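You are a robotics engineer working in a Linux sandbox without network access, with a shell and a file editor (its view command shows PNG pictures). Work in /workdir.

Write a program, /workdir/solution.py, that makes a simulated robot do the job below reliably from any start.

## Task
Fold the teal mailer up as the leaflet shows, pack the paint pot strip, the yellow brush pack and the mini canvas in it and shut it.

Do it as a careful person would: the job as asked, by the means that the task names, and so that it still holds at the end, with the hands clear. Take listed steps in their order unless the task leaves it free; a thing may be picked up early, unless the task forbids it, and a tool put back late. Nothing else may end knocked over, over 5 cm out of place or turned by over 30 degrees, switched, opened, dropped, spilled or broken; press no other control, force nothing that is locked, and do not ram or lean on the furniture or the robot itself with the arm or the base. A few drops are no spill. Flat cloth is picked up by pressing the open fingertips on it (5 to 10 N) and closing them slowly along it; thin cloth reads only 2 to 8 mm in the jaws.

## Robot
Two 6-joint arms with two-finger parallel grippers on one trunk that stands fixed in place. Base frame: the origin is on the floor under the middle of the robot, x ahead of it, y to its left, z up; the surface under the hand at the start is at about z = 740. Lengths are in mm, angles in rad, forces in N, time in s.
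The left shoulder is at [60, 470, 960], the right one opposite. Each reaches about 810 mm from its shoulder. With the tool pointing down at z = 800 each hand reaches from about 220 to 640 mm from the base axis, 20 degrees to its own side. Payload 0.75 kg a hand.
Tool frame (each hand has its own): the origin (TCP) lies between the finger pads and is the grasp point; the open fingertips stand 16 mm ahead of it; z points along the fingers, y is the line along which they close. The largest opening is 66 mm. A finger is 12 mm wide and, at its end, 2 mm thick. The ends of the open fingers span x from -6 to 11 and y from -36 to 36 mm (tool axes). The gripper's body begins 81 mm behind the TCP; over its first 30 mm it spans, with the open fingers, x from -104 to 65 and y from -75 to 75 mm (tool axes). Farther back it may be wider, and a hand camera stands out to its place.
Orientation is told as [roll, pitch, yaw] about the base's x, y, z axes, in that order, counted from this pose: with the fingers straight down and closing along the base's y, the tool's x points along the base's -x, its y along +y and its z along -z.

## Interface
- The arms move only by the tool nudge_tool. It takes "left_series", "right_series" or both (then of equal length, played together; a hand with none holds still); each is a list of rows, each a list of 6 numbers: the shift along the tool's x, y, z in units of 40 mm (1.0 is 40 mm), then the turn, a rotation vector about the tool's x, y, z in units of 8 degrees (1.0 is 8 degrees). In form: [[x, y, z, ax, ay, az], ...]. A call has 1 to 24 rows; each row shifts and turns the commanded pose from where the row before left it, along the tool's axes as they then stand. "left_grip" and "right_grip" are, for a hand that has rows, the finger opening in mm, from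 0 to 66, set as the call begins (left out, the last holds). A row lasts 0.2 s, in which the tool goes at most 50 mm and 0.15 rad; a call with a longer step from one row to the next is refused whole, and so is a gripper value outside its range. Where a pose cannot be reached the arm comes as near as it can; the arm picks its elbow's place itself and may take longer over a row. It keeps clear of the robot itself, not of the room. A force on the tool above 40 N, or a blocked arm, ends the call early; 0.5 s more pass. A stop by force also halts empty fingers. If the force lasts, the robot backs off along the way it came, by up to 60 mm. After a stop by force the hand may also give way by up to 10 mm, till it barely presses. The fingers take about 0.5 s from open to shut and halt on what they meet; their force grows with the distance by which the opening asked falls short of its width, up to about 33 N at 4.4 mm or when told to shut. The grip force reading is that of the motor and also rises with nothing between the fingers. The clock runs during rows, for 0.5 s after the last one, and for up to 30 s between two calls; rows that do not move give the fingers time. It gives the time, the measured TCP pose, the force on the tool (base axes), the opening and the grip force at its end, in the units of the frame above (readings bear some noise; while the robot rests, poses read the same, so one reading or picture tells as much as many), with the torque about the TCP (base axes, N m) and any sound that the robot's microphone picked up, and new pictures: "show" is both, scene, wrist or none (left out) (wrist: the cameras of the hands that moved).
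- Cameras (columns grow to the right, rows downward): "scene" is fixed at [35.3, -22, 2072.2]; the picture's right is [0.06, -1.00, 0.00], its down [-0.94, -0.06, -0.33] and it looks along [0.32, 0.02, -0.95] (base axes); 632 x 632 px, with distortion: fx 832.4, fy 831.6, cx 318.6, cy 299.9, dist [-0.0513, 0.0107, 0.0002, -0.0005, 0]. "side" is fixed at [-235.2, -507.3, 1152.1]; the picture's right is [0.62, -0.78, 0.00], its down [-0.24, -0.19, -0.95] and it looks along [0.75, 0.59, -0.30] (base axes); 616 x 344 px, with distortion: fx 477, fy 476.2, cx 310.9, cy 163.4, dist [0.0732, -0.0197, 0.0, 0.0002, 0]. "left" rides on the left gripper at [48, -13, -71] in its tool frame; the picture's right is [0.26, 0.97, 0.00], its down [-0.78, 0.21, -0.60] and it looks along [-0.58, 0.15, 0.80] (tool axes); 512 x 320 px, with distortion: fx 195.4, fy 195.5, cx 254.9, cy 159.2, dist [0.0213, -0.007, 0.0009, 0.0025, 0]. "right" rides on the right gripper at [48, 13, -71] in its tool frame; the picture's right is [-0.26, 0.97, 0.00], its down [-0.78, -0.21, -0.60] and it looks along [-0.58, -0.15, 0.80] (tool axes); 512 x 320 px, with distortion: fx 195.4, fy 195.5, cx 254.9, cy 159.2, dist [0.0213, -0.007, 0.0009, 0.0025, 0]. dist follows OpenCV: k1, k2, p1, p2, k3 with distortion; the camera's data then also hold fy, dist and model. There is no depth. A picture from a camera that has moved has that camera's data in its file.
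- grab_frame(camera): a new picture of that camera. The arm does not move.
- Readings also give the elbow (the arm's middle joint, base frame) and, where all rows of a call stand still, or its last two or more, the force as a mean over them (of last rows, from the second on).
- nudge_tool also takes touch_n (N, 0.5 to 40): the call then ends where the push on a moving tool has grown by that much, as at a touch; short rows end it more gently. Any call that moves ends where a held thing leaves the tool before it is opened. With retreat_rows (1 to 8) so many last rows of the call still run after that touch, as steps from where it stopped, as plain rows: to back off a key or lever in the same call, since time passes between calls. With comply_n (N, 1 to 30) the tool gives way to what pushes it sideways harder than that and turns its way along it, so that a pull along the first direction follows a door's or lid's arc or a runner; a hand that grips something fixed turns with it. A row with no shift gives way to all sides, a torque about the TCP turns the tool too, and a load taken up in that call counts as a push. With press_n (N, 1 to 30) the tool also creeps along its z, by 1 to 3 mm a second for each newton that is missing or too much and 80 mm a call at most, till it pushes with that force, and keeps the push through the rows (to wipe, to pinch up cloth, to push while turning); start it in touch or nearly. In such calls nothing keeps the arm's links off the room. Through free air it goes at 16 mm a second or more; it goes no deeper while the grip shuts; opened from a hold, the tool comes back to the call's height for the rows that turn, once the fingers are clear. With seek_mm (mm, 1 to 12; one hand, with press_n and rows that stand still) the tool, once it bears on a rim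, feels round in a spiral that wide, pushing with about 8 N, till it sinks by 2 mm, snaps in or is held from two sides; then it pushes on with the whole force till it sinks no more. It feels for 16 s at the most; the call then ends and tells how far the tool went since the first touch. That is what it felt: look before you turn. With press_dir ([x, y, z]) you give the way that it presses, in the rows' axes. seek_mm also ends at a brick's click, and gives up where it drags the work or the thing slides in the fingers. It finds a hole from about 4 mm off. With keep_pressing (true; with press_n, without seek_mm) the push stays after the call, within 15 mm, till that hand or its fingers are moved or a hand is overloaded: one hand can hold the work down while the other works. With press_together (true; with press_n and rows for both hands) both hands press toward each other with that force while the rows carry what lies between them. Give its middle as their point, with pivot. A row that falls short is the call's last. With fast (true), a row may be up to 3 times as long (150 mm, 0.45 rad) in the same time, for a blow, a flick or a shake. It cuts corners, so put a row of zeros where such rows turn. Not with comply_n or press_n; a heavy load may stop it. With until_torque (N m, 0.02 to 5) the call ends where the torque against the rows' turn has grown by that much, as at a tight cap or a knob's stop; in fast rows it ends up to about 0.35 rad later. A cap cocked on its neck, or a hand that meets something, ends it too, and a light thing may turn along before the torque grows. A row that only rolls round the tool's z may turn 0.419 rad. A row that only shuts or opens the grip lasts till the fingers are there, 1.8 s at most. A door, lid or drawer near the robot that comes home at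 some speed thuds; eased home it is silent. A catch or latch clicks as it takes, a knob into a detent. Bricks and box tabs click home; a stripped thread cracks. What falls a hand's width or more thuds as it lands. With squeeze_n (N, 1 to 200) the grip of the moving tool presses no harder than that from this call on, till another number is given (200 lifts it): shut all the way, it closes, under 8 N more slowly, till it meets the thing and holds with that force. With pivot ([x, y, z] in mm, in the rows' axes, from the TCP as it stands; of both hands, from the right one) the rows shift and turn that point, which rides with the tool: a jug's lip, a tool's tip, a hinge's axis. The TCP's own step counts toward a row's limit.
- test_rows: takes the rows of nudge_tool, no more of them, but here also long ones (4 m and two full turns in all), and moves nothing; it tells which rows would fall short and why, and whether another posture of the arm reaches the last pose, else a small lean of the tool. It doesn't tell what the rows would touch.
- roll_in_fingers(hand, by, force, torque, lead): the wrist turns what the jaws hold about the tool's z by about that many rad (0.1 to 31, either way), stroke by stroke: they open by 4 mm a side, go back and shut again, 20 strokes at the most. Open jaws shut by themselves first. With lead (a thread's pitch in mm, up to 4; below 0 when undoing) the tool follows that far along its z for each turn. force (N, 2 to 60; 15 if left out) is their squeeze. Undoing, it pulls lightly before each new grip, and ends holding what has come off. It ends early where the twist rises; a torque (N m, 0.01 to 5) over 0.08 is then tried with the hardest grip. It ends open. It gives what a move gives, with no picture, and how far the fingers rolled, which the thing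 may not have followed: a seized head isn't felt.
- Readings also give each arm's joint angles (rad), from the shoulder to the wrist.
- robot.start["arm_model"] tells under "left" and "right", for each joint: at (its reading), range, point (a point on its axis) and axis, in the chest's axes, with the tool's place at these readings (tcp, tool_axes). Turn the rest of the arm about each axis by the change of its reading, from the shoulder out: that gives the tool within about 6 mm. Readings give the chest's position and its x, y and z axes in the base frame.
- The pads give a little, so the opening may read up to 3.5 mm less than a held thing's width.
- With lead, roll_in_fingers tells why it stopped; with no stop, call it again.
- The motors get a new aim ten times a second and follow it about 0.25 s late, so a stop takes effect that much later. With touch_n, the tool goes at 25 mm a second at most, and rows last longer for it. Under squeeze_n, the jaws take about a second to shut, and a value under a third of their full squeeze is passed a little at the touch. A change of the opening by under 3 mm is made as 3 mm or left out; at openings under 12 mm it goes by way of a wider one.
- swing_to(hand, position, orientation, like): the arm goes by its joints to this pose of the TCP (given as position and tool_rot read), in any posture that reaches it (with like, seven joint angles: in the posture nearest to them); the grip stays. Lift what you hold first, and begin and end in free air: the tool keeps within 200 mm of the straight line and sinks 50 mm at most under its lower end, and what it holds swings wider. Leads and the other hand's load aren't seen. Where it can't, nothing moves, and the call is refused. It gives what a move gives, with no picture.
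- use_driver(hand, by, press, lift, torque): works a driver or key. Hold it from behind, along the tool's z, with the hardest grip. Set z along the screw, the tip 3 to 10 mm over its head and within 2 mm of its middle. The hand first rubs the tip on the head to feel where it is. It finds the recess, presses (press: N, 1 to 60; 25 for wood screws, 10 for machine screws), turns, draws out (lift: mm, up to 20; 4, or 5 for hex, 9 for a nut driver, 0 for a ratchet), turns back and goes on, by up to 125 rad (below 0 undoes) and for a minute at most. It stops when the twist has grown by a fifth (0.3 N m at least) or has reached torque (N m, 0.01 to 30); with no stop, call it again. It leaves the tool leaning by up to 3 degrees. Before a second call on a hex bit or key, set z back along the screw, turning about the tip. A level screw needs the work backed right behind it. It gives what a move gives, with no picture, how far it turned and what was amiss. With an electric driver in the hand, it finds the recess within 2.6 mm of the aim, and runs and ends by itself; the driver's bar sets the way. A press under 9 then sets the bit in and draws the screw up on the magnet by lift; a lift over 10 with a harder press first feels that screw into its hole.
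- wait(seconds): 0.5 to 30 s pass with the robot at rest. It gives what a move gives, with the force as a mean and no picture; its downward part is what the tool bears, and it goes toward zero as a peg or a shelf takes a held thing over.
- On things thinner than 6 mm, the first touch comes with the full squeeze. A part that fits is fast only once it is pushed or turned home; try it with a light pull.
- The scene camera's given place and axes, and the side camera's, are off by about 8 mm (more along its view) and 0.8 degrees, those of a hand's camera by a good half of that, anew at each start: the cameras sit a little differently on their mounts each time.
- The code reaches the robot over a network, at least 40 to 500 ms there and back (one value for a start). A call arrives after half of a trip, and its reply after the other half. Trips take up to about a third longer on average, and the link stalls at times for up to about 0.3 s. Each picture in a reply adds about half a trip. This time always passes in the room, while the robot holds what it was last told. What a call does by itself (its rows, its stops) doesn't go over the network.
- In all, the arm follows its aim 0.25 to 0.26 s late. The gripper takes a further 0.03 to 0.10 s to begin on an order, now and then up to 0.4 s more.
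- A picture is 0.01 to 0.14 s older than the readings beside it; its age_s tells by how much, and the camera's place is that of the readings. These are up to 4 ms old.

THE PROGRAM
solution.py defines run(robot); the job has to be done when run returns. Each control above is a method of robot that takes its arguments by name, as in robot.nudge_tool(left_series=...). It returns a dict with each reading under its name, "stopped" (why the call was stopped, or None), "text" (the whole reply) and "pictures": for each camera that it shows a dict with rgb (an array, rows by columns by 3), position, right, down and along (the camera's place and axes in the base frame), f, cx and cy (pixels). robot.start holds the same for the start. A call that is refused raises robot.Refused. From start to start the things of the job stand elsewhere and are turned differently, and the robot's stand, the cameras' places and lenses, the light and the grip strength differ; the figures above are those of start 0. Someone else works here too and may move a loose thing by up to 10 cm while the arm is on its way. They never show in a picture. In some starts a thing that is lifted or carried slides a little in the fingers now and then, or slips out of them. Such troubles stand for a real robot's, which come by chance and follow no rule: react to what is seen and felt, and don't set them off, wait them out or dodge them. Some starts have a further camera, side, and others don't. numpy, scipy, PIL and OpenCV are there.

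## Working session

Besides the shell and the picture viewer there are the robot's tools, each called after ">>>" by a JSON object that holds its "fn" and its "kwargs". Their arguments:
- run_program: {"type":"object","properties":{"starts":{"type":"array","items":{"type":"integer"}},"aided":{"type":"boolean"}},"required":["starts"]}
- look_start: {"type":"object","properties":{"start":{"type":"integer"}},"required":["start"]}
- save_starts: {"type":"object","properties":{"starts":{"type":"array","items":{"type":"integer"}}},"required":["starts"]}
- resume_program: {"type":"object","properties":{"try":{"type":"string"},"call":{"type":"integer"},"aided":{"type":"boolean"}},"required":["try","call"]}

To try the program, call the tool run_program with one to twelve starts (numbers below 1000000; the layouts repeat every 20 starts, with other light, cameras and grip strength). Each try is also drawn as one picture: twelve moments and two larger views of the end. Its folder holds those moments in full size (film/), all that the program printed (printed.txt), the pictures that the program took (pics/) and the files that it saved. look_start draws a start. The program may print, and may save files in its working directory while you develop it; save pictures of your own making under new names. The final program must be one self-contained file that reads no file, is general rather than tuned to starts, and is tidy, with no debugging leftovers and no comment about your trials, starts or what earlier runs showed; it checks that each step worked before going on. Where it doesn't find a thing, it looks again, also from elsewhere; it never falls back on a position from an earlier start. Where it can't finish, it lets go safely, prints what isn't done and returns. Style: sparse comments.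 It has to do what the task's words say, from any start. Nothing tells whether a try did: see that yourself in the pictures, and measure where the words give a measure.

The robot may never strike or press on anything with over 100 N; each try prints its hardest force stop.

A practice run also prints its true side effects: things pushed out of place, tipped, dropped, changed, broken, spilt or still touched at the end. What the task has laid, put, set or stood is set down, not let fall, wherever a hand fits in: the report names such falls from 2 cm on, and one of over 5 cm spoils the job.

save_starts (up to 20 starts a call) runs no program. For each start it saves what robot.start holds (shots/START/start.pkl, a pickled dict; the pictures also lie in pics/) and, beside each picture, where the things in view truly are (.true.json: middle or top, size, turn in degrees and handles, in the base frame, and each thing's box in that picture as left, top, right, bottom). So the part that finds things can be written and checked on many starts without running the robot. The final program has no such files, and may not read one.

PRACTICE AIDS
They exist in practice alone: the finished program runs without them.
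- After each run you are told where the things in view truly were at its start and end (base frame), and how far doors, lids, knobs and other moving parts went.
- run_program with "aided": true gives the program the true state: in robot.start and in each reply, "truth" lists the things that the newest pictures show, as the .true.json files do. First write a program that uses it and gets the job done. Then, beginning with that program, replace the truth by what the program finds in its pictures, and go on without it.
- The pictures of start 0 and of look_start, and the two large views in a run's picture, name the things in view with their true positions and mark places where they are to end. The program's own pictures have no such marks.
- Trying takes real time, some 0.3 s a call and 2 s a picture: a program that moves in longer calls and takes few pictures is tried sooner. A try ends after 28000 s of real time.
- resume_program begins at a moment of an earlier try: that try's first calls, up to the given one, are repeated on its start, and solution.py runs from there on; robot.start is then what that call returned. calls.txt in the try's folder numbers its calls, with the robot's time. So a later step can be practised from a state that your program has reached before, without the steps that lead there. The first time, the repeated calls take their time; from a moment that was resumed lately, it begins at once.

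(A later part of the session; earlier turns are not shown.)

>>> {"fn": "run_program", "kwargs": {"starts": [220,221,222,223,224,225,226,227,228,229]}}

```text
start 220: the program ran to its end; ended at 1552 s after 757 calls; force stops 0; side effects: none; picture: runs/094_start220/film.png
truly, at the start (base frame, mm): teal mailer middle [363.0, 41.0, 741.0], turned -96.0 degrees; paint pot strip middle [504.0, 285.0, 749.0], turned -47.0 degrees; teal mailer inside top [367.0, 40.0, 743.0], turned -96.0 degrees; yellow brush pack middle [616.0, -268.0, 748.0], turned -93.0 degrees; mini canvas middle [518.0, -208.0, 748.0], turned -7.0 degrees; teal mailer right wall top middle [345.0, -124.0, 741.0], turned to 0.0 degrees (shut 90.0, open 0.0); teal mailer right inner wall middle [341.0, -156.0, 741.0], turned to 0.0 degrees (shut 90.0, open 0.0); teal mailer right outer wall middle [348.0, -92.0, 741.0], turned to 0.0 degrees (shut 90.0, open 0.0); teal mailer right front ear middle [260.0, -76.0, 741.0], turned to -0.0 degrees (shut 90.0, open 0.0); teal mailer right back ear middle [438.0, -96.0, 741.0], turned to 0.0 degrees (shut 90.0, open 0.0); teal mailer left front ear middle [288.0, 177.0, 741.0], turned to -0.0 degrees (shut 90.0, open 0.0); teal mailer left outer wall middle [378.0, 173.0, 741.0], turned to 0.0 degrees (shut 90.0, open 0.0); teal mailer front wall middle [273.0, 51.0, 741.0], turned to 0.0 degrees (shut 90.0, open 0.0); teal mailer left wall top middle [382.0, 205.0, 741.0], turned to 0.0 degrees (shut 90.0, open 0.0); teal mailer left inner wall middle [386.0, 237.0, 741.0], turned to 0.0 degrees (shut 90.0, open 0.0); teal mailer back wall middle [454.0, 30.0, 741.0], turned to -0.0 degrees (shut 90.0, open 0.0)
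truly, at the end (base frame, mm): teal mailer middle [421.0, 0.0, 741.0], turned -97.0 degrees; paint pot strip middle [446.0, -3.0, 752.0], turned -96.0 degrees; teal mailer inside top [425.0, -1.0, 743.0], turned -97.0 degrees; yellow brush pack middle [407.0, -2.0, 751.0], turned -96.0 degrees; mini canvas middle [420.0, 1.0, 769.0], turned -96.0 degrees; teal mailer right lid wing middle [453.0, -94.0, 862.0], turned to 96.6 degrees (shut 90.0, open 0.0); teal mailer right wall top middle [409.0, -100.0, 801.0], turned to 80.5 degrees (shut 90.0, open 0.0); teal mailer left lid wing middle [474.0, 85.0, 862.0], turned to 92.8 degrees (shut 90.0, open 0.0); teal mailer left wall top middle [433.0, 99.0, 801.0], turned to 80.8 degrees (shut 90.0, open 0.0); teal mailer right outer wall middle [409.0, -103.0, 771.0], turned to 89.6 degrees (shut 90.0, open 0.0); teal mailer right front ear middle [376.0, -96.0, 770.0], turned to 89.6 degrees (shut 90.0, open 0.0); teal mailer right inner wall middle [410.0, -96.0, 773.0], turned to 98.7 degrees (shut 90.0, open 0.0); teal mailer left front ear middle [399.0, 103.0, 770.0], turned to 89.5 degrees (shut 90.0, open 0.0); teal mailer right back ear middle [444.0, -104.0, 770.0], turned to 89.5 degrees (shut 90.0, open 0.0); teal mailer left outer wall middle [433.0, 102.0, 771.0], turned to 89.6 degrees (shut 90.0, open 0.0); teal mailer left inner wall middle [432.0, 95.0, 773.0], turned to 98.4 degrees (shut 90.0, open 0.0)
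truly, parts that move: teal mailer right wall top turns from 90 (shut) to 0 (open) degrees: 0 at the start, -0.2 to 99.7 on the way, 80.5 at the end; teal mailer right inner wall turns from 90 (shut) to 0 (open) degrees: 0 at the start, 0 to 112.3 on the way, 98.7 at the end; teal mailer right outer wall turns from 90 (shut) to 0 (open) degrees: 0 at the start, 0 to 90.4 on the way, 89.6 at the end; teal mailer right front ear turns from 90 (shut) to 0 (open) degrees: -0 at the start, -74.9 to 154.7 on the way, 89.6 at the end; teal mailer right back ear turns from 90 (shut) to 0 (open) degrees: 0 at the start, -78.5 to 148.2 on the way, 89.5 at the end; teal mailer left front ear turns from 90 (shut) to 0 (open) degrees: -0 at the start, -74.9 to 153.7 on the way, 89.5 at the end; teal mailer left outer wall turns from 90 (shut) to 0 (open) degrees: 0 at the start, 0 to 90.4 on the way, 89.6 at the end; teal mailer front wall turns from 90 (shut) to 0 (open) degrees: 0 at the start, 0 to 161.5 on the way, 90.2 at the end
Gave up: the right wing of the lid did not work. Not done: the right wing of the lid, lowering the lid, shutting the lid.

start 221: the program ran to its end; ended at 1246 s after 628 calls; force stops 0; side effects: none; picture: runs/094_start221/film.png
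truly, at the start (base frame, mm): teal mailer middle [275.0, -29.0, 741.0], turned -89.0 degrees; paint pot strip middle [431.0, 335.0, 749.0], turned 106.0 degrees; teal mailer inside top [279.0, -28.0, 743.0], turned -89.0 degrees; yellow brush pack middle [459.0, -357.0, 748.0], turned -81.0 degrees; mini canvas middle [427.0, -202.0, 748.0], turned 117.0 degrees; teal mailer right inner wall middle [279.0, -227.0, 741.0], turned to 0.0 degrees (shut 90.0, open 0.0); teal mailer right wall top middle [278.0, -194.0, 741.0], turned to 0.0 degrees (shut 90.0, open 0.0); teal mailer right back ear middle [367.0, -154.0, 741.0], turned to 0.0 degrees (shut 90.0, open 0.0); teal mailer right outer wall middle [278.0, -162.0, 741.0], turned to 0.0 degrees (shut 90.0, open 0.0); teal mailer right lid wing middle [459.0, -138.0, 741.0], turned to 0.0 degrees (shut 90.0, open 0.0); teal mailer left outer wall middle [272.0, 104.0, 741.0], turned to 0.0 degrees (shut 90.0, open 0.0); teal mailer right front ear middle [188.0, -158.0, 741.0], turned to -0.0 degrees (shut 90.0, open 0.0); teal mailer left wall top middle [271.0, 137.0, 741.0], turned to 0.0 degrees (shut 90.0, open 0.0); teal mailer left back ear middle [362.0, 101.0, 741.0], turned to 0.0 degrees (shut 90.0, open 0.0); teal mailer left front ear middle [182.0, 97.0, 741.0], turned to -0.0 degrees (shut 90.0, open 0.0); teal mailer left inner wall middle [270.0, 170.0, 741.0], turned to 0.0 degrees (shut 90.0, open 0.0)
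truly, at the end (base frame, mm): teal mailer middle [432.0, 15.0, 741.0], turned -92.0 degrees; paint pot strip middle [459.0, 16.0, 752.0], turned 88.0 degrees; teal mailer inside top [436.0, 15.0, 743.0], turned -92.0 degrees; yellow brush pack middle [416.0, 18.0, 751.0], turned -91.0 degrees; mini canvas middle [433.0, 16.0, 769.0], turned 89.0 degrees; teal mailer left wall top middle [436.0, 115.0, 801.0], turned to 80.4 degrees (shut 90.0, open 0.0); teal mailer left front ear middle [401.0, 116.0, 770.0], turned to 89.5 degrees (shut 90.0, open 0.0); teal mailer right wall top middle [429.0, -85.0, 801.0], turned to 81.1 degrees (shut 90.0, open 0.0); teal mailer left outer wall middle [436.0, 118.0, 771.0], turned to 89.6 degrees (shut 90.0, open 0.0); teal mailer left inner wall middle [436.0, 111.0, 773.0], turned to 98.8 degrees (shut 90.0, open 0.0); teal mailer left lid wing middle [435.0, 105.0, 776.0], turned to 93.8 degrees (shut 90.0, open 0.0); teal mailer right front ear middle [395.0, -84.0, 770.0], turned to 89.5 degrees (shut 90.0, open 0.0); teal mailer right outer wall middle [429.0, -89.0, 771.0], turned to 89.6 degrees (shut 90.0, open 0.0); teal mailer left back ear middle [469.0, 114.0, 769.0], turned to 89.6 degrees (shut 90.0, open 0.0); teal mailer right inner wall middle [429.0, -81.0, 773.0], turned to 98.2 degrees (shut 90.0, open 0.0); teal mailer right lid wing middle [429.0, -76.0, 776.0], turned to 91.6 degrees (shut 90.0, open 0.0)
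truly, parts that move: teal mailer right inner wall turns from 90 (shut) to 0 (open) degrees: 0 at the start, 0 to 108.1 on the way, 98.2 at the end; teal mailer right wall top turns from 90 (shut) to 0 (open) degrees: 0 at the start, -0.2 to 99.6 on the way, 81.1 at the end; teal mailer right back ear turns from 90 (shut) to 0 (open) degrees: 0 at the start, -76.2 to 155 on the way, 89.6 at the end; teal mailer right outer wall turns from 90 (shut) to 0 (open) degrees: 0 at the start, 0 to 90.4 on the way, 89.6 at the end; teal mailer right lid wing turns from 90 (shut) to 0 (open) degrees: 0 at the start, 0 to 157.8 on the way, 91.6 at the end; teal mailer left outer wall turns from 90 (shut) to 0 (open) degrees: 0 at the start, 0 to 90.4 on the way, 89.6 at the end; teal mailer right front ear turns from 90 (shut) to 0 (open) degrees: -0 at the start, -75.8 to 150 on the way, 89.5 at the end; teal mailer left wall top turns from 90 (shut) to 0 (open) degrees: 0 at the start, -0.2 to 99.7 on the way, 80.4 at the end

start 222: the program ran to its end; ended at 1243 s after 600 calls; force stops 0; side effects: none; picture: runs/094_start222/film.png
truly, at the start (base frame, mm): teal mailer middle [328.0, 112.0, 741.0], turned -57.0 degrees; paint pot strip middle [494.0, 516.0, 749.0], turned -46.0 degrees; teal mailer inside top [331.0, 114.0, 743.0], turned -57.0 degrees; yellow brush pack middle [499.0, -298.0, 748.0], turned -10.0 degrees; mini canvas middle [484.0, -188.0, 748.0], turned -170.0 degrees; black watercolor pan middle [505.0, -908.0, 747.0], turned -95.0 degrees; teal mailer left back ear middle [333.0, 268.0, 741.0], turned to 0.0 degrees (shut 90.0, open 0.0); teal mailer left outer wall middle [255.0, 223.0, 741.0], turned to 0.0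 degrees (shut 90.0, open 0.0); teal mailer back wall middle [404.0, 162.0, 741.0], turned to -0.0 degrees (shut 90.0, open 0.0); teal mailer left lid wing middle [417.0, 307.0, 741.0], turned to 0.0 degrees (shut 90.0, open 0.0); teal mailer left wall top middle [237.0, 251.0, 741.0], turned to 0.0 degrees (shut 90.0, open 0.0); teal mailer left inner wall middle [219.0, 278.0, 741.0], turned to 0.0 degrees (shut 90.0, open 0.0); teal mailer lid middle [479.0, 211.0, 741.0], turned to -0.0 degrees (shut 90.0, open 0.0); teal mailer left front ear middle [183.0, 169.0, 741.0], turned to -0.0 degrees (shut 90.0, open 0.0); teal watercolor pan middle [505.0, -1040.0, 747.0], turned -96.0 degrees; teal mailer front wall middle [252.0, 62.0, 741.0], turned to 0.0 degrees (shut 90.0, open 0.0)
truly, at the end (base frame, mm): teal mailer middle [403.0, 16.0, 741.0], turned -90.0 degrees; paint pot strip middle [430.0, 14.0, 752.0], turned -90.0 degrees; yellow brush pack middle [389.0, 17.0, 751.0], turned -90.0 degrees; mini canvas middle [403.0, 17.0, 769.0], turned -90.0 degrees; teal mailer left wall top middle [404.0, 116.0, 801.0], turned to 80.3 degrees (shut 90.0, open 0.0); teal mailer right wall top middle [403.0, -84.0, 801.0], turned to 81.1 degrees (shut 90.0, open 0.0); teal mailer left front ear middle [369.0, 117.0, 770.0], turned to 89.5 degrees (shut 90.0, open 0.0); teal mailer left outer wall middle [404.0, 120.0, 771.0], turned to 89.6 degrees (shut 90.0, open 0.0); teal mailer right outer wall middle [403.0, -87.0, 771.0], turned to 89.6 degrees (shut 90.0, open 0.0); teal mailer left inner wall middle [404.0, 113.0, 773.0], turned to 98.9 degrees (shut 90.0, open 0.0); teal mailer left lid wing middle [404.0, 107.0, 776.0], turned to 94.7 degrees (shut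 90.0, open 0.0); teal mailer right inner wall middle [403.0, -80.0, 773.0], turned to 98.1 degrees (shut 90.0, open 0.0); teal mailer right lid wing middle [402.0, -76.0, 776.0], turned to 90.1 degrees (shut 90.0, open 0.0); teal mailer left back ear middle [437.0, 116.0, 769.0], turned to 89.6 degrees (shut 90.0, open 0.0); teal mailer right back ear middle [436.0, -84.0, 769.0], turned to 89.6 degrees (shut 90.0, open 0.0); teal mailer lid middle [404.0, 16.0, 798.0], turned to 91.0 degrees (shut 90.0, open 0.0)
truly, parts that move: teal mailer left back ear turns from 90 (shut) to 0 (open) degrees: 0 at the start, -78.1 to 151.2 on the way, 89.6 at the end; teal mailer left outer wall turns from 90 (shut) to 0 (open) degrees: 0 at the start, 0 to 90.4 on the way, 89.6 at the end; teal mailer back wall turns from 90 (shut) to 0 (open) degrees: -0 at the start, -0.1 to 162.2 on the way, 91.2 at the end; teal mailer left lid wing turns from 90 (shut) to 0 (open) degrees: 0 at the start, -29.2 to 162.8 on the way, 94.7 at the end; teal mailer left wall top turns from 90 (shut) to 0 (open) degrees: 0 at the start, -0.3 to 99.5 on the way, 80.3 at the end; teal mailer left inner wall turns from 90 (shut) to 0 (open) degrees: 0 at the start, 0 to 116.7 on the way, 98.9 at the end; teal mailer lid turns from 90 (shut) to 0 (open) degrees: -0 at the start, -4.5 to 91 on the way, 91 at the end; teal mailer left front ear turns from 90 (shut) to 0 (open) degrees: -0 at the start, -72.7 to 152.4 on the way, 89.5 at the end

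start 223: the program ran to its end; ended at 1191 s after 611 calls; force stops 0; side effects: none; picture: runs/094_start223/film.png
truly, at the start (base frame, mm): teal mailer middle [266.0, 21.0, 741.0], turned -76.0 degrees; paint pot strip middle [469.0, 351.0, 749.0], turned -97.0 degrees; teal mailer inside top [270.0, 22.0, 743.0], turned -76.0 degrees; yellow brush pack middle [486.0, -291.0, 748.0], turned 137.0 degrees; mini canvas middle [326.0, -336.0, 748.0], turned -29.0 degrees; teal mailer right inner wall middle [313.0, -172.0, 741.0], turned to 0.0 degrees (shut 90.0, open 0.0); teal mailer right wall top middle [305.0, -140.0, 741.0], turned to 0.0 degrees (shut 90.0, open 0.0); teal mailer right outer wall middle [297.0, -108.0, 741.0], turned to 0.0 degrees (shut 90.0, open 0.0); teal mailer back wall middle [354.0, 42.0, 741.0], turned to -0.0 degrees (shut 90.0, open 0.0); teal mailer right back ear middle [383.0, -81.0, 741.0], turned to 0.0 degrees (shut 90.0, open 0.0); teal mailer left back ear middle [323.0, 166.0, 741.0], turned to 0.0 degrees (shut 90.0, open 0.0); teal mailer lid middle [441.0, 64.0, 741.0], turned to -0.0 degrees (shut 90.0, open 0.0); teal mailer left lid wing middle [415.0, 175.0, 741.0], turned to 0.0 degrees (shut 90.0, open 0.0); teal mailer left outer wall middle [234.0, 150.0, 741.0], turned to 0.0 degrees (shut 90.0, open 0.0); teal mailer right front ear middle [209.0, -124.0, 741.0], turned to -0.0 degrees (shut 90.0, open 0.0); teal mailer left wall top middle [226.0, 182.0, 741.0], turned to 0.0 degrees (shut 90.0, open 0.0)
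truly, at the end (base frame, mm): teal mailer middle [423.0, 16.0, 741.0], turned -93.0 degrees; paint pot strip middle [449.0, 16.0, 752.0], turned -93.0 degrees; teal mailer inside top [427.0, 16.0, 743.0], turned -93.0 degrees; yellow brush pack middle [409.0, 16.0, 751.0], turned 87.0 degrees; mini canvas middle [421.0, 16.0, 769.0], turned -93.0 degrees; teal mailer right wall top middle [418.0, -84.0, 801.0], turned to 80.7 degrees (shut 90.0, open 0.0); teal mailer left wall top middle [429.0, 117.0, 801.0], turned to 80.8 degrees (shut 90.0, open 0.0); teal mailer left front ear middle [394.0, 118.0, 770.0], turned to 89.5 degrees (shut 90.0, open 0.0); teal mailer right front ear middle [383.0, -82.0, 770.0], turned to 89.5 degrees (shut 90.0, open 0.0); teal mailer right outer wall middle [418.0, -87.0, 771.0], turned to 89.6 degrees (shut 90.0, open 0.0); teal mailer left outer wall middle [429.0, 120.0, 771.0], turned to 89.6 degrees (shut 90.0, open 0.0); teal mailer right inner wall middle [418.0, -80.0, 773.0], turned to 98.5 degrees (shut 90.0, open 0.0); teal mailer left inner wall middle [429.0, 113.0, 773.0], turned to 98.4 degrees (shut 90.0, open 0.0); teal mailer left lid wing middle [428.0, 108.0, 776.0], turned to 91.7 degrees (shut 90.0, open 0.0); teal mailer right lid wing middle [418.0, -73.0, 776.0], turned to 96.1 degrees (shut 90.0, open 0.0); teal mailer right back ear middle [451.0, -85.0, 769.0], turned to 89.6 degrees (shut 90.0, open 0.0)
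truly, parts that move: teal mailer right inner wall turns from 90 (shut) to 0 (open) degrees: 0 at the start, 0 to 116.5 on the way, 98.5 at the end; teal mailer right wall top turns from 90 (shut) to 0 (open) degrees: 0 at the start, -0.1 to 99.6 on the way, 80.7 at the end; teal mailer right outer wall turns from 90 (shut) to 0 (open) degrees: 0 at the start, 0 to 90.4 on the way, 89.6 at the end; teal mailer back wall turns from 90 (shut) to 0 (open) degrees: -0 at the start, -0.1 to 162 on the way, 91 at the end; teal mailer right back ear turns from 90 (shut) to 0 (open) degrees: 0 at the start, -77.1 to 152.9 on the way, 89.6 at the end; teal mailer left back ear turns from 90 (shut) to 0 (open) degrees: 0 at the start, -77.1 to 150.1 on the way, 89.6 at the end; teal mailer lid turns from 90 (shut) to 0 (open) degrees: -0 at the start, -5.6 to 91.2 on the way, 91.2 at the end; teal mailer left lid wing turns from 90 (shut) to 0 (open) degrees: 0 at the start, -28 to 158.8 on the way, 91.7 at the end

start 224: the program ran to its end; ended at 1210 s after 623 calls; force stops 0; side effects: none; picture: runs/094_start224/film.png
truly, at the start (base frame, mm): teal mailer middle [328.0, 43.0, 741.0], turned -63.0 degrees; paint pot strip middle [355.0, 326.0, 749.0], turned -169.0 degrees; teal mailer inside top [332.0, 45.0, 743.0], turned -63.0 degrees; yellow brush pack middle [410.0, -327.0, 748.0], turned 97.0 degrees; mini canvas middle [550.0, -226.0, 748.0], turned 8.0 degrees; teal mailer left back ear middle [351.0, 197.0, 741.0], turned to 0.0 degrees (shut 90.0, open 0.0); teal mailer left outer wall middle [268.0, 162.0, 741.0], turned to 0.0 degrees (shut 90.0, open 0.0); teal mailer left wall top middle [253.0, 191.0, 741.0], turned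 to 0.0 degrees (shut 90.0, open 0.0); teal mailer back wall middle [409.0, 84.0, 741.0], turned to -0.0 degrees (shut 90.0, open 0.0); teal mailer left inner wall middle [238.0, 220.0, 741.0], turned to 0.0 degrees (shut 90.0, open 0.0); teal mailer right front ear middle [306.0, -111.0, 741.0], turned to -0.0 degrees (shut 90.0, open 0.0); teal mailer left front ear middle [191.0, 116.0, 741.0], turned to -0.0 degrees (shut 90.0, open 0.0); teal mailer left lid wing middle [439.0, 227.0, 741.0], turned to 0.0 degrees (shut 90.0, open 0.0); teal mailer right wall top middle [403.0, -105.0, 741.0], turned to 0.0 degrees (shut 90.0, open 0.0); teal mailer right outer wall middle [388.0, -75.0, 741.0], turned to 0.0 degrees (shut 90.0, open 0.0); teal mailer right inner wall middle [418.0, -134.0, 741.0], turned to 0.0 degrees (shut 90.0, open 0.0)
truly, at the end (base frame, mm): teal mailer middle [306.0, -4.0, 741.0], turned -78.0 degrees; paint pot strip middle [335.0, 3.0, 752.0], turned -79.0 degrees; teal mailer inside top [310.0, -3.0, 743.0], turned -78.0 degrees; yellow brush pack middle [297.0, -5.0, 751.0], turned 102.0 degrees; mini canvas middle [311.0, -2.0, 769.0], turned -78.0 degrees; teal mailer left wall top middle [284.0, 94.0, 801.0], turned to 80.5 degrees (shut 90.0, open 0.0); teal mailer left outer wall middle [284.0, 97.0, 771.0], turned to 89.6 degrees (shut 90.0, open 0.0); teal mailer left front ear middle [251.0, 86.0, 770.0], turned to 89.5 degrees (shut 90.0, open 0.0); teal mailer left inner wall middle [285.0, 90.0, 773.0], turned to 98.7 degrees (shut 90.0, open 0.0); teal mailer right front ear middle [293.0, -109.0, 770.0], turned to 89.5 degrees (shut 90.0, open 0.0); teal mailer right wall top middle [327.0, -102.0, 801.0], turned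 to 80.1 degrees (shut 90.0, open 0.0); teal mailer left lid wing middle [286.0, 85.0, 776.0], turned to 91.2 degrees (shut 90.0, open 0.0); teal mailer left back ear middle [317.0, 101.0, 769.0], turned to 89.6 degrees (shut 90.0, open 0.0); teal mailer right outer wall middle [328.0, -105.0, 771.0], turned to 89.6 degrees (shut 90.0, open 0.0); teal mailer right inner wall middle [326.0, -99.0, 773.0], turned to 99.1 degrees (shut 90.0, open 0.0); teal mailer right lid wing middle [325.0, -94.0, 776.0], turned to 89.7 degrees (shut 90.0, open 0.0)
truly, parts that move: teal mailer left back ear turns from 90 (shut) to 0 (open) degrees: 0 at the start, -78.1 to 150.2 on the way, 89.6 at the end; teal mailer left outer wall turns from 90 (shut) to 0 (open) degrees: 0 at the start, 0 to 90.4 on the way, 89.6 at the end; teal mailer left wall top turns from 90 (shut) to 0 (open) degrees: 0 at the start, -0.2 to 99.7 on the way, 80.5 at the end; teal mailer back wall turns from 90 (shut) to 0 (open) degrees: -0 at the start, -0.1 to 162.1 on the way, 91.2 at the end; teal mailer left inner wall turns from 90 (shut) to 0 (open) degrees: 0 at the start, 0 to 115 on the way, 98.7 at the end; teal mailer right front ear turns from 90 (shut) to 0 (open) degrees: -0 at the start, -72.3 to 154 on the way, 89.5 at the end; teal mailer left front ear turns from 90 (shut) to 0 (open) degrees: -0 at the start, -72.3 to 151.9 on the way, 89.5 at the end; teal mailer left lid wing turns from 90 (shut) to 0 (open) degrees: 0 at the start, -28.4 to 158.1 on the way, 91.2 at the end

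start 225: the program ran to its end; ended at 1291 s after 648 calls; force stops 0; side effects: none; picture: runs/094_start225/film.png
truly, at the start (base frame, mm): teal mailer middle [328.0, 46.0, 741.0], turned -78.0 degrees; paint pot strip middle [654.0, 281.0, 749.0], turned -146.0 degrees; teal mailer inside top [332.0, 47.0, 743.0], turned -78.0 degrees; yellow brush pack middle [612.0, -151.0, 748.0], turned -59.0 degrees; mini canvas middle [430.0, -272.0, 748.0], turned -96.0 degrees; teal mailer left back ear middle [389.0, 190.0, 741.0], turned to 0.0 degrees (shut 90.0, open 0.0); teal mailer left outer wall middle [300.0, 176.0, 741.0], turned to 0.0 degrees (shut 90.0, open 0.0); teal mailer left wall top middle [293.0, 208.0, 741.0], turned to 0.0 degrees (shut 90.0, open 0.0); teal mailer left lid wing middle [481.0, 197.0, 741.0], turned to 0.0 degrees (shut 90.0, open 0.0); teal mailer back wall middle [417.0, 66.0, 741.0], turned to -0.0 degrees (shut 90.0, open 0.0); teal mailer left inner wall middle [286.0, 240.0, 741.0], turned to 0.0 degrees (shut 90.0, open 0.0); teal mailer lid middle [505.0, 85.0, 741.0], turned to -0.0 degrees (shut 90.0, open 0.0); teal mailer right inner wall middle [371.0, -147.0, 741.0], turned to 0.0 degrees (shut 90.0, open 0.0); teal mailer right wall top middle [364.0, -116.0, 741.0], turned to 0.0 degrees (shut 90.0, open 0.0); teal mailer left front ear middle [213.0, 151.0, 741.0], turned to -0.0 degrees (shut 90.0, open 0.0); teal mailer right outer wall middle [357.0, -84.0, 741.0], turned to 0.0 degrees (shut 90.0, open 0.0)
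truly, at the end (base frame, mm): teal mailer middle [420.0, 15.0, 741.0], turned -96.0 degrees; paint pot strip middle [446.0, 13.0, 752.0], turned -96.0 degrees; teal mailer inside top [424.0, 14.0, 743.0], turned -96.0 degrees; yellow brush pack middle [405.0, 17.0, 751.0], turned -95.0 degrees; mini canvas middle [424.0, 16.0, 769.0], turned -95.0 degrees; teal mailer right wall top middle [410.0, -85.0, 801.0], turned to 81.0 degrees (shut 90.0, open 0.0); teal mailer left wall top middle [430.0, 115.0, 801.0], turned to 81.6 degrees (shut 90.0, open 0.0); teal mailer left front ear middle [395.0, 118.0, 770.0], turned to 89.5 degrees (shut 90.0, open 0.0); teal mailer right front ear middle [376.0, -81.0, 770.0], turned to 89.5 degrees (shut 90.0, open 0.0); teal mailer right outer wall middle [410.0, -88.0, 771.0], turned to 89.6 degrees (shut 90.0, open 0.0); teal mailer left outer wall middle [430.0, 118.0, 771.0], turned to 89.6 degrees (shut 90.0, open 0.0); teal mailer right inner wall middle [410.0, -81.0, 773.0], turned to 98.2 degrees (shut 90.0, open 0.0); teal mailer left inner wall middle [429.0, 111.0, 772.0], turned to 97.6 degrees (shut 90.0, open 0.0); teal mailer left lid wing middle [429.0, 106.0, 776.0], turned to 91.3 degrees (shut 90.0, open 0.0); teal mailer right lid wing middle [411.0, -76.0, 776.0], turned to 92.8 degrees (shut 90.0, open 0.0); teal mailer right back ear middle [443.0, -88.0, 769.0], turned to 89.6 degrees (shut 90.0, open 0.0)
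truly, parts that move: teal mailer left back ear turns from 90 (shut) to 0 (open) degrees: 0 at the start, -73.4 to 147.7 on the way, 89.6 at the end; teal mailer left outer wall turns from 90 (shut) to 0 (open) degrees: 0 at the start, 0 to 90.4 on the way, 89.6 at the end; teal mailer left wall top turns from 90 (shut) to 0 (open) degrees: 0 at the start, -0.2 to 99.2 on the way, 81.6 at the end; teal mailer left lid wing turns from 90 (shut) to 0 (open) degrees: 0 at the start, -28 to 157.7 on the way, 91.3 at the end; teal mailer back wall turns from 90 (shut) to 0 (open) degrees: -0 at the start, -0.1 to 161 on the way, 91 at the end; teal mailer left inner wall turns from 90 (shut) to 0 (open) degrees: 0 at the start, 0 to 109.4 on the way, 97.6 at the end; teal mailer lid turns from 90 (shut) to 0 (open) degrees: -0 at the start, -5.2 to 91.2 on the way, 91.2 at the end; teal mailer right inner wall turns from 90 (shut) to 0 (open) degrees: 0 at the start, 0 to 107 on the way, 98.2 at the end

start 226: the program ran to its end; ended at 1255 s after 649 calls; force stops 0; side effects: none; picture: runs/094_start226/film.png
truly, at the start (base frame, mm): teal mailer middle [323.0, 116.0, 741.0], turned -97.0 degrees; paint pot strip middle [722.0, 313.0, 749.0], turned 153.0 degrees; teal mailer inside top [327.0, 115.0, 743.0], turned -97.0 degrees; yellow brush pack middle [577.0, -180.0, 748.0], turned -154.0 degrees; mini canvas middle [370.0, -283.0, 748.0], turned -173.0 degrees; teal mailer right inner wall middle [298.0, -81.0, 741.0], turned to 0.0 degrees (shut 90.0, open 0.0); teal mailer right wall top middle [302.0, -49.0, 741.0], turned to 0.0 degrees (shut 90.0, open 0.0); teal mailer right outer wall middle [306.0, -16.0, 741.0],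 turned to 0.0 degrees (shut 90.0, open 0.0); teal mailer right back ear middle [396.0, -22.0, 741.0], turned to 0.0 degrees (shut 90.0, open 0.0); teal mailer right front ear middle [218.0, 1.0, 741.0], turned to -0.0 degrees (shut 90.0, open 0.0); teal mailer right lid wing middle [489.0, -21.0, 741.0], turned to 0.0 degrees (shut 90.0, open 0.0); teal mailer back wall middle [414.0, 104.0, 741.0], turned to -0.0 degrees (shut 90.0, open 0.0); teal mailer left outer wall middle [340.0, 248.0, 741.0], turned to 0.0 degrees (shut 90.0, open 0.0); teal mailer front wall middle [233.0, 127.0, 741.0], turned to 0.0 degrees (shut 90.0, open 0.0); teal mailer left front ear middle [251.0, 253.0, 741.0], turned to -0.0 degrees (shut 90.0, open 0.0); teal mailer left wall top middle [345.0, 280.0, 741.0], turned to 0.0 degrees (shut 90.0, open 0.0)
truly, at the end (base frame, mm): teal mailer middle [428.0, 9.0, 741.0], turned -94.0 degrees; paint pot strip middle [455.0, 4.0, 752.0], turned -94.0 degrees; teal mailer inside top [432.0, 9.0, 743.0], turned -94.0 degrees; yellow brush pack middle [414.0, 5.0, 751.0], turned -94.0 degrees; mini canvas middle [431.0, 8.0, 769.0], turned -93.0 degrees; teal mailer left wall top middle [435.0, 109.0, 801.0], turned to 80.2 degrees (shut 90.0, open 0.0); teal mailer right wall top middle [421.0, -91.0, 801.0], turned to 80.5 degrees (shut 90.0, open 0.0); teal mailer left front ear middle [400.0, 111.0, 770.0], turned to 89.5 degrees (shut 90.0, open 0.0); teal mailer right front ear middle [386.0, -89.0, 770.0], turned to 89.5 degrees (shut 90.0, open 0.0); teal mailer left outer wall middle [435.0, 112.0, 771.0], turned to 89.6 degrees (shut 90.0, open 0.0); teal mailer right outer wall middle [421.0, -94.0, 771.0], turned to 89.6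 degrees (shut 90.0, open 0.0); teal mailer left inner wall middle [434.0, 105.0, 773.0], turned to 99.0 degrees (shut 90.0, open 0.0); teal mailer left lid wing middle [434.0, 99.0, 776.0], turned to 93.4 degrees (shut 90.0, open 0.0); teal mailer right inner wall middle [421.0, -87.0, 773.0], turned to 98.7 degrees (shut 90.0, open 0.0); teal mailer right lid wing middle [421.0, -82.0, 776.0], turned to 93.3 degrees (shut 90.0, open 0.0); teal mailer right back ear middle [454.0, -93.0, 769.0], turned to 89.6 degrees (shut 90.0, open 0.0)
truly, parts that move: teal mailer right inner wall turns from 90 (shut) to 0 (open) degrees: 0 at the start, 0 to 117.4 on the way, 98.7 at the end; teal mailer right wall top turns from 90 (shut) to 0 (open) degrees: 0 at the start, -0.2 to 99.6 on the way, 80.5 at the end; teal mailer right outer wall turns from 90 (shut) to 0 (open) degrees: 0 at the start, 0 to 90.4 on the way, 89.6 at the end; teal mailer right back ear turns from 90 (shut) to 0 (open) degrees: 0 at the start, -76.6 to 153.1 on the way, 89.6 at the end; teal mailer right front ear turns from 90 (shut) to 0 (open) degrees: -0 at the start, -72.5 to 152.2 on the way, 89.5 at the end; teal mailer right lid wing turns from 90 (shut) to 0 (open) degrees: 0 at the start, 0 to 161 on the way, 93.3 at the end; teal mailer back wall turns from 90 (shut) to 0 (open) degrees: -0 at the start, -0.1 to 161.7 on the way, 91.3 at the end; teal mailer left outer wall turns from 90 (shut) to 0 (open) degrees: 0 at the start, 0 to 90.4 on the way, 89.6 at the end
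Trouble with packing the paint pot strip: stopped in row 6 (left hand): the held thing left the tool; the commanded pose is now the measured one

start 227: the program ran to its end; ended at 1211 s after 628 calls; force stops 0; side effects: none; picture: runs/094_start227/film.png
truly, at the start (base frame, mm): teal mailer middle [312.0, -65.0, 741.0], turned -94.0 degrees; paint pot strip middle [402.0, 263.0, 749.0], turned 17.0 degrees; teal mailer inside top [316.0, -65.0, 743.0], turned -94.0 degrees; yellow brush pack middle [558.0, -398.0, 748.0], turned -39.0 degrees; mini canvas middle [417.0, -304.0, 748.0], turned -58.0 degrees; teal mailer left outer wall middle [321.0, 68.0, 741.0], turned to 0.0 degrees (shut 90.0, open 0.0); teal mailer left back ear middle [410.0, 56.0, 741.0], turned to 0.0 degrees (shut 90.0, open 0.0); teal mailer left wall top middle [324.0, 100.0, 741.0], turned to 0.0 degrees (shut 90.0, open 0.0); teal mailer back wall middle [403.0, -71.0, 741.0], turned to -0.0 degrees (shut 90.0, open 0.0); teal mailer left inner wall middle [326.0, 133.0, 741.0], turned to 0.0 degrees (shut 90.0, open 0.0); teal mailer left front ear middle [231.0, 68.0, 741.0], turned to -0.0 degrees (shut 90.0, open 0.0); teal mailer front wall middle [222.0, -59.0, 741.0], turned to 0.0 degrees (shut 90.0, open 0.0); teal mailer left lid wing middle [501.0, 36.0, 741.0], turned to 0.0 degrees (shut 90.0, open 0.0); teal mailer lid middle [492.0, -78.0, 741.0], turned to -0.0 degrees (shut 90.0, open 0.0); teal mailer right inner wall middle [298.0, -263.0, 741.0], turned to 0.0 degrees (shut 90.0, open 0.0); teal mailer right back ear middle [393.0, -198.0, 741.0], turned to 0.0 degrees (shut 90.0, open 0.0)
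truly, at the end (base frame, mm): teal mailer middle [427.0, 18.0, 741.0], turned -94.0 degrees; paint pot strip middle [454.0, 14.0, 752.0], turned 83.0 degrees; teal mailer inside top [431.0, 17.0, 743.0], turned -94.0 degrees; yellow brush pack middle [415.0, 19.0, 751.0], turned -95.0 degrees; mini canvas middle [430.0, 17.0, 769.0], turned -95.0 degrees; teal mailer left wall top middle [435.0, 118.0, 801.0], turned to 80.5 degrees (shut 90.0, open 0.0); teal mailer right wall top middle [419.0, -82.0, 801.0], turned to 81.0 degrees (shut 90.0, open 0.0); teal mailer left front ear middle [400.0, 120.0, 770.0], turned to 89.5 degrees (shut 90.0, open 0.0); teal mailer left outer wall middle [435.0, 121.0, 771.0], turned to 89.6 degrees (shut 90.0, open 0.0); teal mailer right front ear middle [385.0, -80.0, 770.0], turned to 89.5 degrees (shut 90.0, open 0.0); teal mailer right outer wall middle [419.0, -86.0, 771.0], turned to 89.6 degrees (shut 90.0, open 0.0); teal mailer left inner wall middle [434.0, 114.0, 773.0], turned to 98.7 degrees (shut 90.0, open 0.0); teal mailer left lid wing middle [434.0, 108.0, 776.0], turned to 92.8 degrees (shut 90.0, open 0.0); teal mailer right inner wall middle [420.0, -79.0, 773.0], turned to 98.2 degrees (shut 90.0, open 0.0); teal mailer right lid wing middle [420.0, -73.0, 776.0], turned to 94.0 degrees (shut 90.0, open 0.0); teal mailer right back ear middle [453.0, -85.0, 769.0], turned to 89.6 degrees (shut 90.0, open 0.0)
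truly, parts that move: teal mailer left outer wall turns from 90 (shut) to 0 (open) degrees: 0 at the start, 0 to 90.4 on the way, 89.6 at the end; teal mailer left back ear turns from 90 (shut) to 0 (open) degrees: 0 at the start, -71.9 to 146.9 on the way, 89.6 at the end; teal mailer left wall top turns from 90 (shut) to 0 (open) degrees: 0 at the start, -0.2 to 99.4 on the way, 80.5 at the end; teal mailer back wall turns from 90 (shut) to 0 (open) degrees: -0 at the start, -0.1 to 160.4 on the way, 91.2 at the end; teal mailer left inner wall turns from 90 (shut) to 0 (open) degrees: 0 at the start, 0 to 110.3 on the way, 98.7 at the end; teal mailer left front ear turns from 90 (shut) to 0 (open) degrees: -0 at the start, -69.4 to 155.6 on the way, 89.5 at the end; teal mailer front wall turns from 90 (shut) to 0 (open) degrees: 0 at the start, 0 to 160.3 on the way, 89.2 at the end; teal mailer left lid wing turns from 90 (shut) to 0 (open) degrees: 0 at the start, -27.1 to 160.4 on the way, 92.8 at the end

start 228: the program ran to its end; ended at 1251 s after 599 calls; force stops 0; side effects: none; picture: runs/094_start228/film.png
truly, at the start (base frame, mm): teal mailer middle [281.0, 109.0, 741.0], turned -75.0 degrees; paint pot strip middle [534.0, 475.0, 749.0], turned 169.0 degrees; teal mailer inside top [284.0, 110.0, 743.0], turned -75.0 degrees; yellow brush pack middle [481.0, -166.0, 748.0], turned -77.0 degrees; mini canvas middle [264.0, -251.0, 748.0], turned 25.0 degrees; teal mailer right inner wall middle [331.0, -83.0, 741.0], turned to 0.0 degrees (shut 90.0, open 0.0); teal mailer right wall top middle [323.0, -52.0, 741.0], turned to 0.0 degrees (shut 90.0, open 0.0); teal mailer right outer wall middle [314.0, -20.0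, 741.0], turned to 0.0 degrees (shut 90.0, open 0.0); teal mailer right back ear middle [400.0, 8.0, 741.0], turned to 0.0 degrees (shut 90.0, open 0.0); teal mailer right front ear middle [226.0, -37.0, 741.0], turned to -0.0 degrees (shut 90.0, open 0.0); teal mailer left lid wing middle [427.0, 265.0, 741.0], turned to 0.0 degrees (shut 90.0, open 0.0); teal mailer left back ear middle [335.0, 254.0, 741.0], turned to 0.0 degrees (shut 90.0, open 0.0); teal mailer right lid wing middle [485.0, 45.0, 741.0], turned to 0.0 degrees (shut 90.0, open 0.0); teal mailer back wall middle [369.0, 132.0, 741.0], turned to -0.0 degrees (shut 90.0, open 0.0); teal mailer front wall middle [193.0, 86.0, 741.0], turned to 0.0 degrees (shut 90.0, open 0.0); teal mailer left wall top middle [238.0, 269.0, 741.0], turned to 0.0 degrees (shut 90.0, open 0.0)
truly, at the end (base frame, mm): teal mailer middle [431.0, 17.0, 741.0], turned -93.0 degrees; paint pot strip middle [460.0, 17.0, 752.0], turned 87.0 degrees; teal mailer inside top [435.0, 17.0, 743.0], turned -93.0 degrees; yellow brush pack middle [420.0, 15.0, 751.0], turned -93.0 degrees; mini canvas middle [434.0, 16.0, 769.0], turned 88.0 degrees; teal mailer left wall top middle [437.0, 117.0, 801.0], turned to 80.6 degrees (shut 90.0, open 0.0); teal mailer right wall top middle [426.0, -83.0, 801.0], turned to 81.0 degrees (shut 90.0, open 0.0); teal mailer left front ear middle [402.0, 119.0, 770.0], turned to 89.5 degrees (shut 90.0, open 0.0); teal mailer right front ear middle [391.0, -81.0, 770.0], turned to 89.5 degrees (shut 90.0, open 0.0); teal mailer left outer wall middle [437.0, 120.0, 771.0], turned to 89.6 degrees (shut 90.0, open 0.0); teal mailer right outer wall middle [425.0, -86.0, 771.0], turned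 to 89.6 degrees (shut 90.0, open 0.0); teal mailer left inner wall middle [437.0, 113.0, 773.0], turned to 98.6 degrees (shut 90.0, open 0.0); teal mailer right inner wall middle [426.0, -79.0, 773.0], turned to 98.2 degrees (shut 90.0, open 0.0); teal mailer left lid wing middle [436.0, 107.0, 776.0], turned to 94.1 degrees (shut 90.0, open 0.0); teal mailer right lid wing middle [426.0, -74.0, 776.0], turned to 91.3 degrees (shut 90.0, open 0.0); teal mailer right back ear middle [459.0, -85.0, 769.0], turned to 89.6 degrees (shut 90.0, open 0.0)
truly, parts that move: teal mailer right inner wall turns from 90 (shut) to 0 (open) degrees: 0 at the start, 0 to 109.9 on the way, 98.2 at the end; teal mailer right wall top turns from 90 (shut) to 0 (open) degrees: 0 at the start, -0.2 to 99.6 on the way, 81 at the end; teal mailer right outer wall turns from 90 (shut) to 0 (open) degrees: 0 at the start, 0 to 90.4 on the way, 89.6 at the end; teal mailer right back ear turns from 90 (shut) to 0 (open) degrees: 0 at the start, -77.1 to 149.6 on the way, 89.6 at the end; teal mailer right front ear turns from 90 (shut) to 0 (open) degrees: -0 at the start, -72.3 to 157.5 on the way, 89.5 at the end; teal mailer left lid wing turns from 90 (shut) to 0 (open) degrees: 0 at the start, -28.8 to 162.2 on the way, 94.1 at the end; teal mailer left back ear turns from 90 (shut) to 0 (open) degrees: 0 at the start, -77.1 to 151.6 on the way, 89.6 at the end; teal mailer right lid wing turns from 90 (shut) to 0 (open) degrees: 0 at the start, 0 to 157.2 on the way, 91.3 at the end
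Trouble with packing the paint pot strip: the paint pot strip is not where it was

start 229: the program ran to its end; ended at 1237 s after 614 calls; force stops 0; side effects: none; picture: runs/094_start229/film.png
truly, at the start (base frame, mm): teal mailer middle [301.0, -62.0, 741.0], turned -56.0 degrees; paint pot strip middle [527.0, 270.0, 749.0], turned -125.0 degrees; teal mailer inside top [304.0, -60.0, 743.0], turned -56.0 degrees; yellow brush pack middle [523.0, -328.0, 748.0], turned -6.0 degrees; mini canvas middle [279.0, -337.0, 748.0], turned -174.0 degrees; teal mailer right front ear middle [297.0, -218.0, 741.0], turned to -0.0 degrees (shut 90.0, open 0.0); teal mailer right inner wall middle [411.0, -227.0, 741.0], turned to 0.0 degrees (shut 90.0, open 0.0); teal mailer right wall top middle [393.0, -200.0, 741.0], turned to 0.0 degrees (shut 90.0, open 0.0); teal mailer right outer wall middle [375.0, -173.0, 741.0], turned to 0.0 degrees (shut 90.0, open 0.0); teal mailer left back ear middle [304.0, 94.0, 741.0], turned to 0.0 degrees (shut 90.0, open 0.0); teal mailer left outer wall middle [227.0, 48.0, 741.0], turned to 0.0 degrees (shut 90.0, open 0.0); teal mailer left wall top middle [208.0, 76.0, 741.0], turned to 0.0 degrees (shut 90.0, open 0.0); teal mailer back wall middle [376.0, -11.0, 741.0], turned to -0.0 degrees (shut 90.0, open 0.0); teal mailer left inner wall middle [190.0, 103.0, 741.0], turned to 0.0 degrees (shut 90.0, open 0.0); teal mailer left lid wing middle [388.0, 134.0, 741.0], turned to 0.0 degrees (shut 90.0, open 0.0); teal mailer left front ear middle [155.0, -6.0, 741.0], turned to -0.0 degrees (shut 90.0, open 0.0)
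truly, at the end (base frame, mm): teal mailer middle [435.0, 13.0, 741.0], turned -94.0 degrees; paint pot strip middle [465.0, 11.0, 752.0], turned -94.0 degrees; teal mailer inside top [439.0, 13.0, 743.0], turned -94.0 degrees; yellow brush pack middle [425.0, 18.0, 751.0], turned -94.0 degrees; mini canvas middle [444.0, 13.0, 769.0], turned -93.0 degrees; teal mailer left wall top middle [441.0, 113.0, 801.0], turned to 80.2 degrees (shut 90.0, open 0.0); teal mailer right wall top middle [428.0, -87.0, 801.0], turned to 80.0 degrees (shut 90.0, open 0.0); teal mailer left front ear middle [406.0, 115.0, 770.0], turned to 89.5 degrees (shut 90.0, open 0.0); teal mailer left outer wall middle [441.0, 116.0, 771.0], turned to 89.6 degrees (shut 90.0, open 0.0); teal mailer right front ear middle [394.0, -85.0, 770.0], turned to 89.5 degrees (shut 90.0, open 0.0); teal mailer right outer wall middle [428.0, -90.0, 771.0], turned to 89.6 degrees (shut 90.0, open 0.0); teal mailer left inner wall middle [441.0, 109.0, 773.0], turned to 99.0 degrees (shut 90.0, open 0.0); teal mailer left lid wing middle [440.0, 105.0, 776.0], turned to 89.0 degrees (shut 90.0, open 0.0); teal mailer right inner wall middle [429.0, -83.0, 773.0], turned to 99.2 degrees (shut 90.0, open 0.0); teal mailer right lid wing middle [429.0, -77.0, 776.0], turned to 94.5 degrees (shut 90.0, open 0.0); teal mailer right back ear middle [462.0, -89.0, 769.0], turned to 89.6 degrees (shut 90.0, open 0.0)
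truly, parts that move: teal mailer right front ear turns from 90 (shut) to 0 (open) degrees: -0 at the start, -73.2 to 151.2 on the way, 89.5 at the end; teal mailer right inner wall turns from 90 (shut) to 0 (open) degrees: 0 at the start, 0 to 114 on the way, 99.2 at the end; teal mailer right wall top turns from 90 (shut) to 0 (open) degrees: 0 at the start, -0.2 to 99.6 on the way, 80 at the end; teal mailer right outer wall turns from 90 (shut) to 0 (open) degrees: 0 at the start, 0 to 90.4 on the way, 89.6 at the end; teal mailer left back ear turns from 90 (shut) to 0 (open) degrees: 0 at the start, -78 to 151.8 on the way, 89.6 at the end; teal mailer left outer wall turns from 90 (shut) to 0 (open) degrees: 0 at the start, 0 to 90.4 on the way, 89.6 at the end; teal mailer left wall top turns from 90 (shut) to 0 (open) degrees: 0 at the start, -0.2 to 99.6 on the way, 80.2 at the end; teal mailer back wall turns from 90 (shut) to 0 (open) degrees: -0 at the start, -0.1 to 162.1 on the way, 91.2 at the end
```

```bash
cd /workdir; ls runs/094_start220/pics | grep png | tail -12; tail -32 runs/094_start224/calls.txt | tr '\n' ';'; cat > tmp/x.py <<'E'
import cv2,glob,numpy as np
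def row(run,k):
    P=sorted(glob.glob(f'/workdir/runs/{run}/pics/*.png'),key=lambda f:int(f.split('/')[-1].split('_')[0]))
    P=P[len(P)-3*k-3:len(P)-3*k]; out=[]
    for f in P:
        im=cv2.imread(f)
        if 'scene' in f: im=cv2.resize(im[170:420,120:520],(512,320))
        out.append(cv2.resize(im,(512,320)))
    return np.hstack(out)
cv2.imwrite('/workdir/tmp/v.png',np.vstack([row('094_start220',0),row('094_start224',1),row('094_start224',0)]))
E
python3 tmp/x.py; sed -n 60,109p src/b_1mailer.py
```

```text
719_scene.png
720_left.png
721_right.png
746_scene.png
747_left.png
748_right.png
772_scene.png
773_left.png
774_right.png
800_scene.png
801_left.png
802_right.png
592 1147.9 s nudge_tool;593 1149.3 s nudge_tool;594 1150.8 s nudge_tool;595 1152.2 s nudge_tool;596 1157.8 s wait;597 1159.4 s nudge_tool;598 1160.6 s nudge_tool;599 1164.9 s nudge_tool;600 1165.9 s nudge_tool;601 1166.0 s grab_frame;602 1166.1 s grab_frame;603 1166.2 s grab_frame;604 1170.4 s nudge_tool;605 1174.8 s nudge_tool;606 1176.4 s nudge_tool;607 1179.1 s nudge_tool;608 1181.5 s nudge_tool;609 1182.9 s nudge_tool;610 1184.1 s nudge_tool;611 1185.3 s nudge_tool;612 1186.4 s nudge_tool;613 1187.8 s nudge_tool;614 1190.8 s nudge_tool;615 1192.4 s nudge_tool;616 1196.6 s nudge_tool;617 1201.2 s nudge_tool;618 1204.3 s nudge_tool;619 1208.3 s nudge_tool;620 1209.3 s nudge_tool;621 1209.4 s grab_frame;622 1209.5 s grab_frame;623 1209.6 s grab_frame;        behind, ahead = sample(mask, np.stack([at - 2.5 * normal, at + 2.5 * normal]))
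        normal *= np.sign(np.nan_to_num(behind - ahead))[:, None]
        good, target = card_edges(view, at, normal, max(3, round(radius / view.mm_per_pixel(place))))
        good &= (np.abs(behind - ahead) > 0.9) & (view.depth(points @ R.T + t) > 20)
        if good.any():
            found[name] = points[good], target[good], normal[good]
    return found


def search_angles(views, place, angles, choices):
    """Tries each group's other angles, and takes them where the silhouette then fits clearly better."""
    def score(trial):
        return overlap(views, place, trial) - 4 * sum(abs(trial[name] - angles[name]) for name in HINGES)

    best, top = angles, score(angles)
    for group in choices + choices[:2]:
        for choice in group:
            trial = {**best, **choice}
            gain = score(trial) - top
            if gain > 200:
                best, top = trial, top + gain
    return best


def fit_mailer(views, place, angles, loose, radii=(14, 9, 6, 4)):
    """Place and hinge angles that fit the silhouette's edges, and the number of edge points that agree."""
    mean = np.r_[place, [angles[name] for name in HINGES]]
    sigma = np.r_[20, 20, 10, [5 if name in loose else 0.7 for name in HINGES]]
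    z, agreeing = np.zeros(len(mean)), 0

    def state(z):
        x = mean + z * sigma
        return x[:3], dict(zip(HINGES, x[3:]))

    def errors(z):
        out = [z]
        for view, found in zip(views, edges):
            frames = faces(view, *state(z))
            if found:
                points = np.concatenate([e[0] @ frames[name][0].T + frames[name][1] for name, e in found.items()])
                target, normal = (np.concatenate([e[k] for e in found.values()]) for k in (1, 2))
                e = np.sum((view.project(points) - target) * normal, 1) * view.mm_per_pixel(place) / 1.5
                out.append(e / (1 + e * e / (radius / 4) ** 2) ** 0.35)
        return np.concatenate(out)

    for radius in radii:
        edges = [silhouette_edges(view, *state(z), radius) for view in views]
        fit = least_squares(errors, z, method='lm', xtol=1e-2, ftol=1e-3, max_nfev=200)
        z, agreeing = fit.x, np.sum(np.abs(fit.fun[len(z):]) < 1)
    return state(z) + (agreeing,)
```

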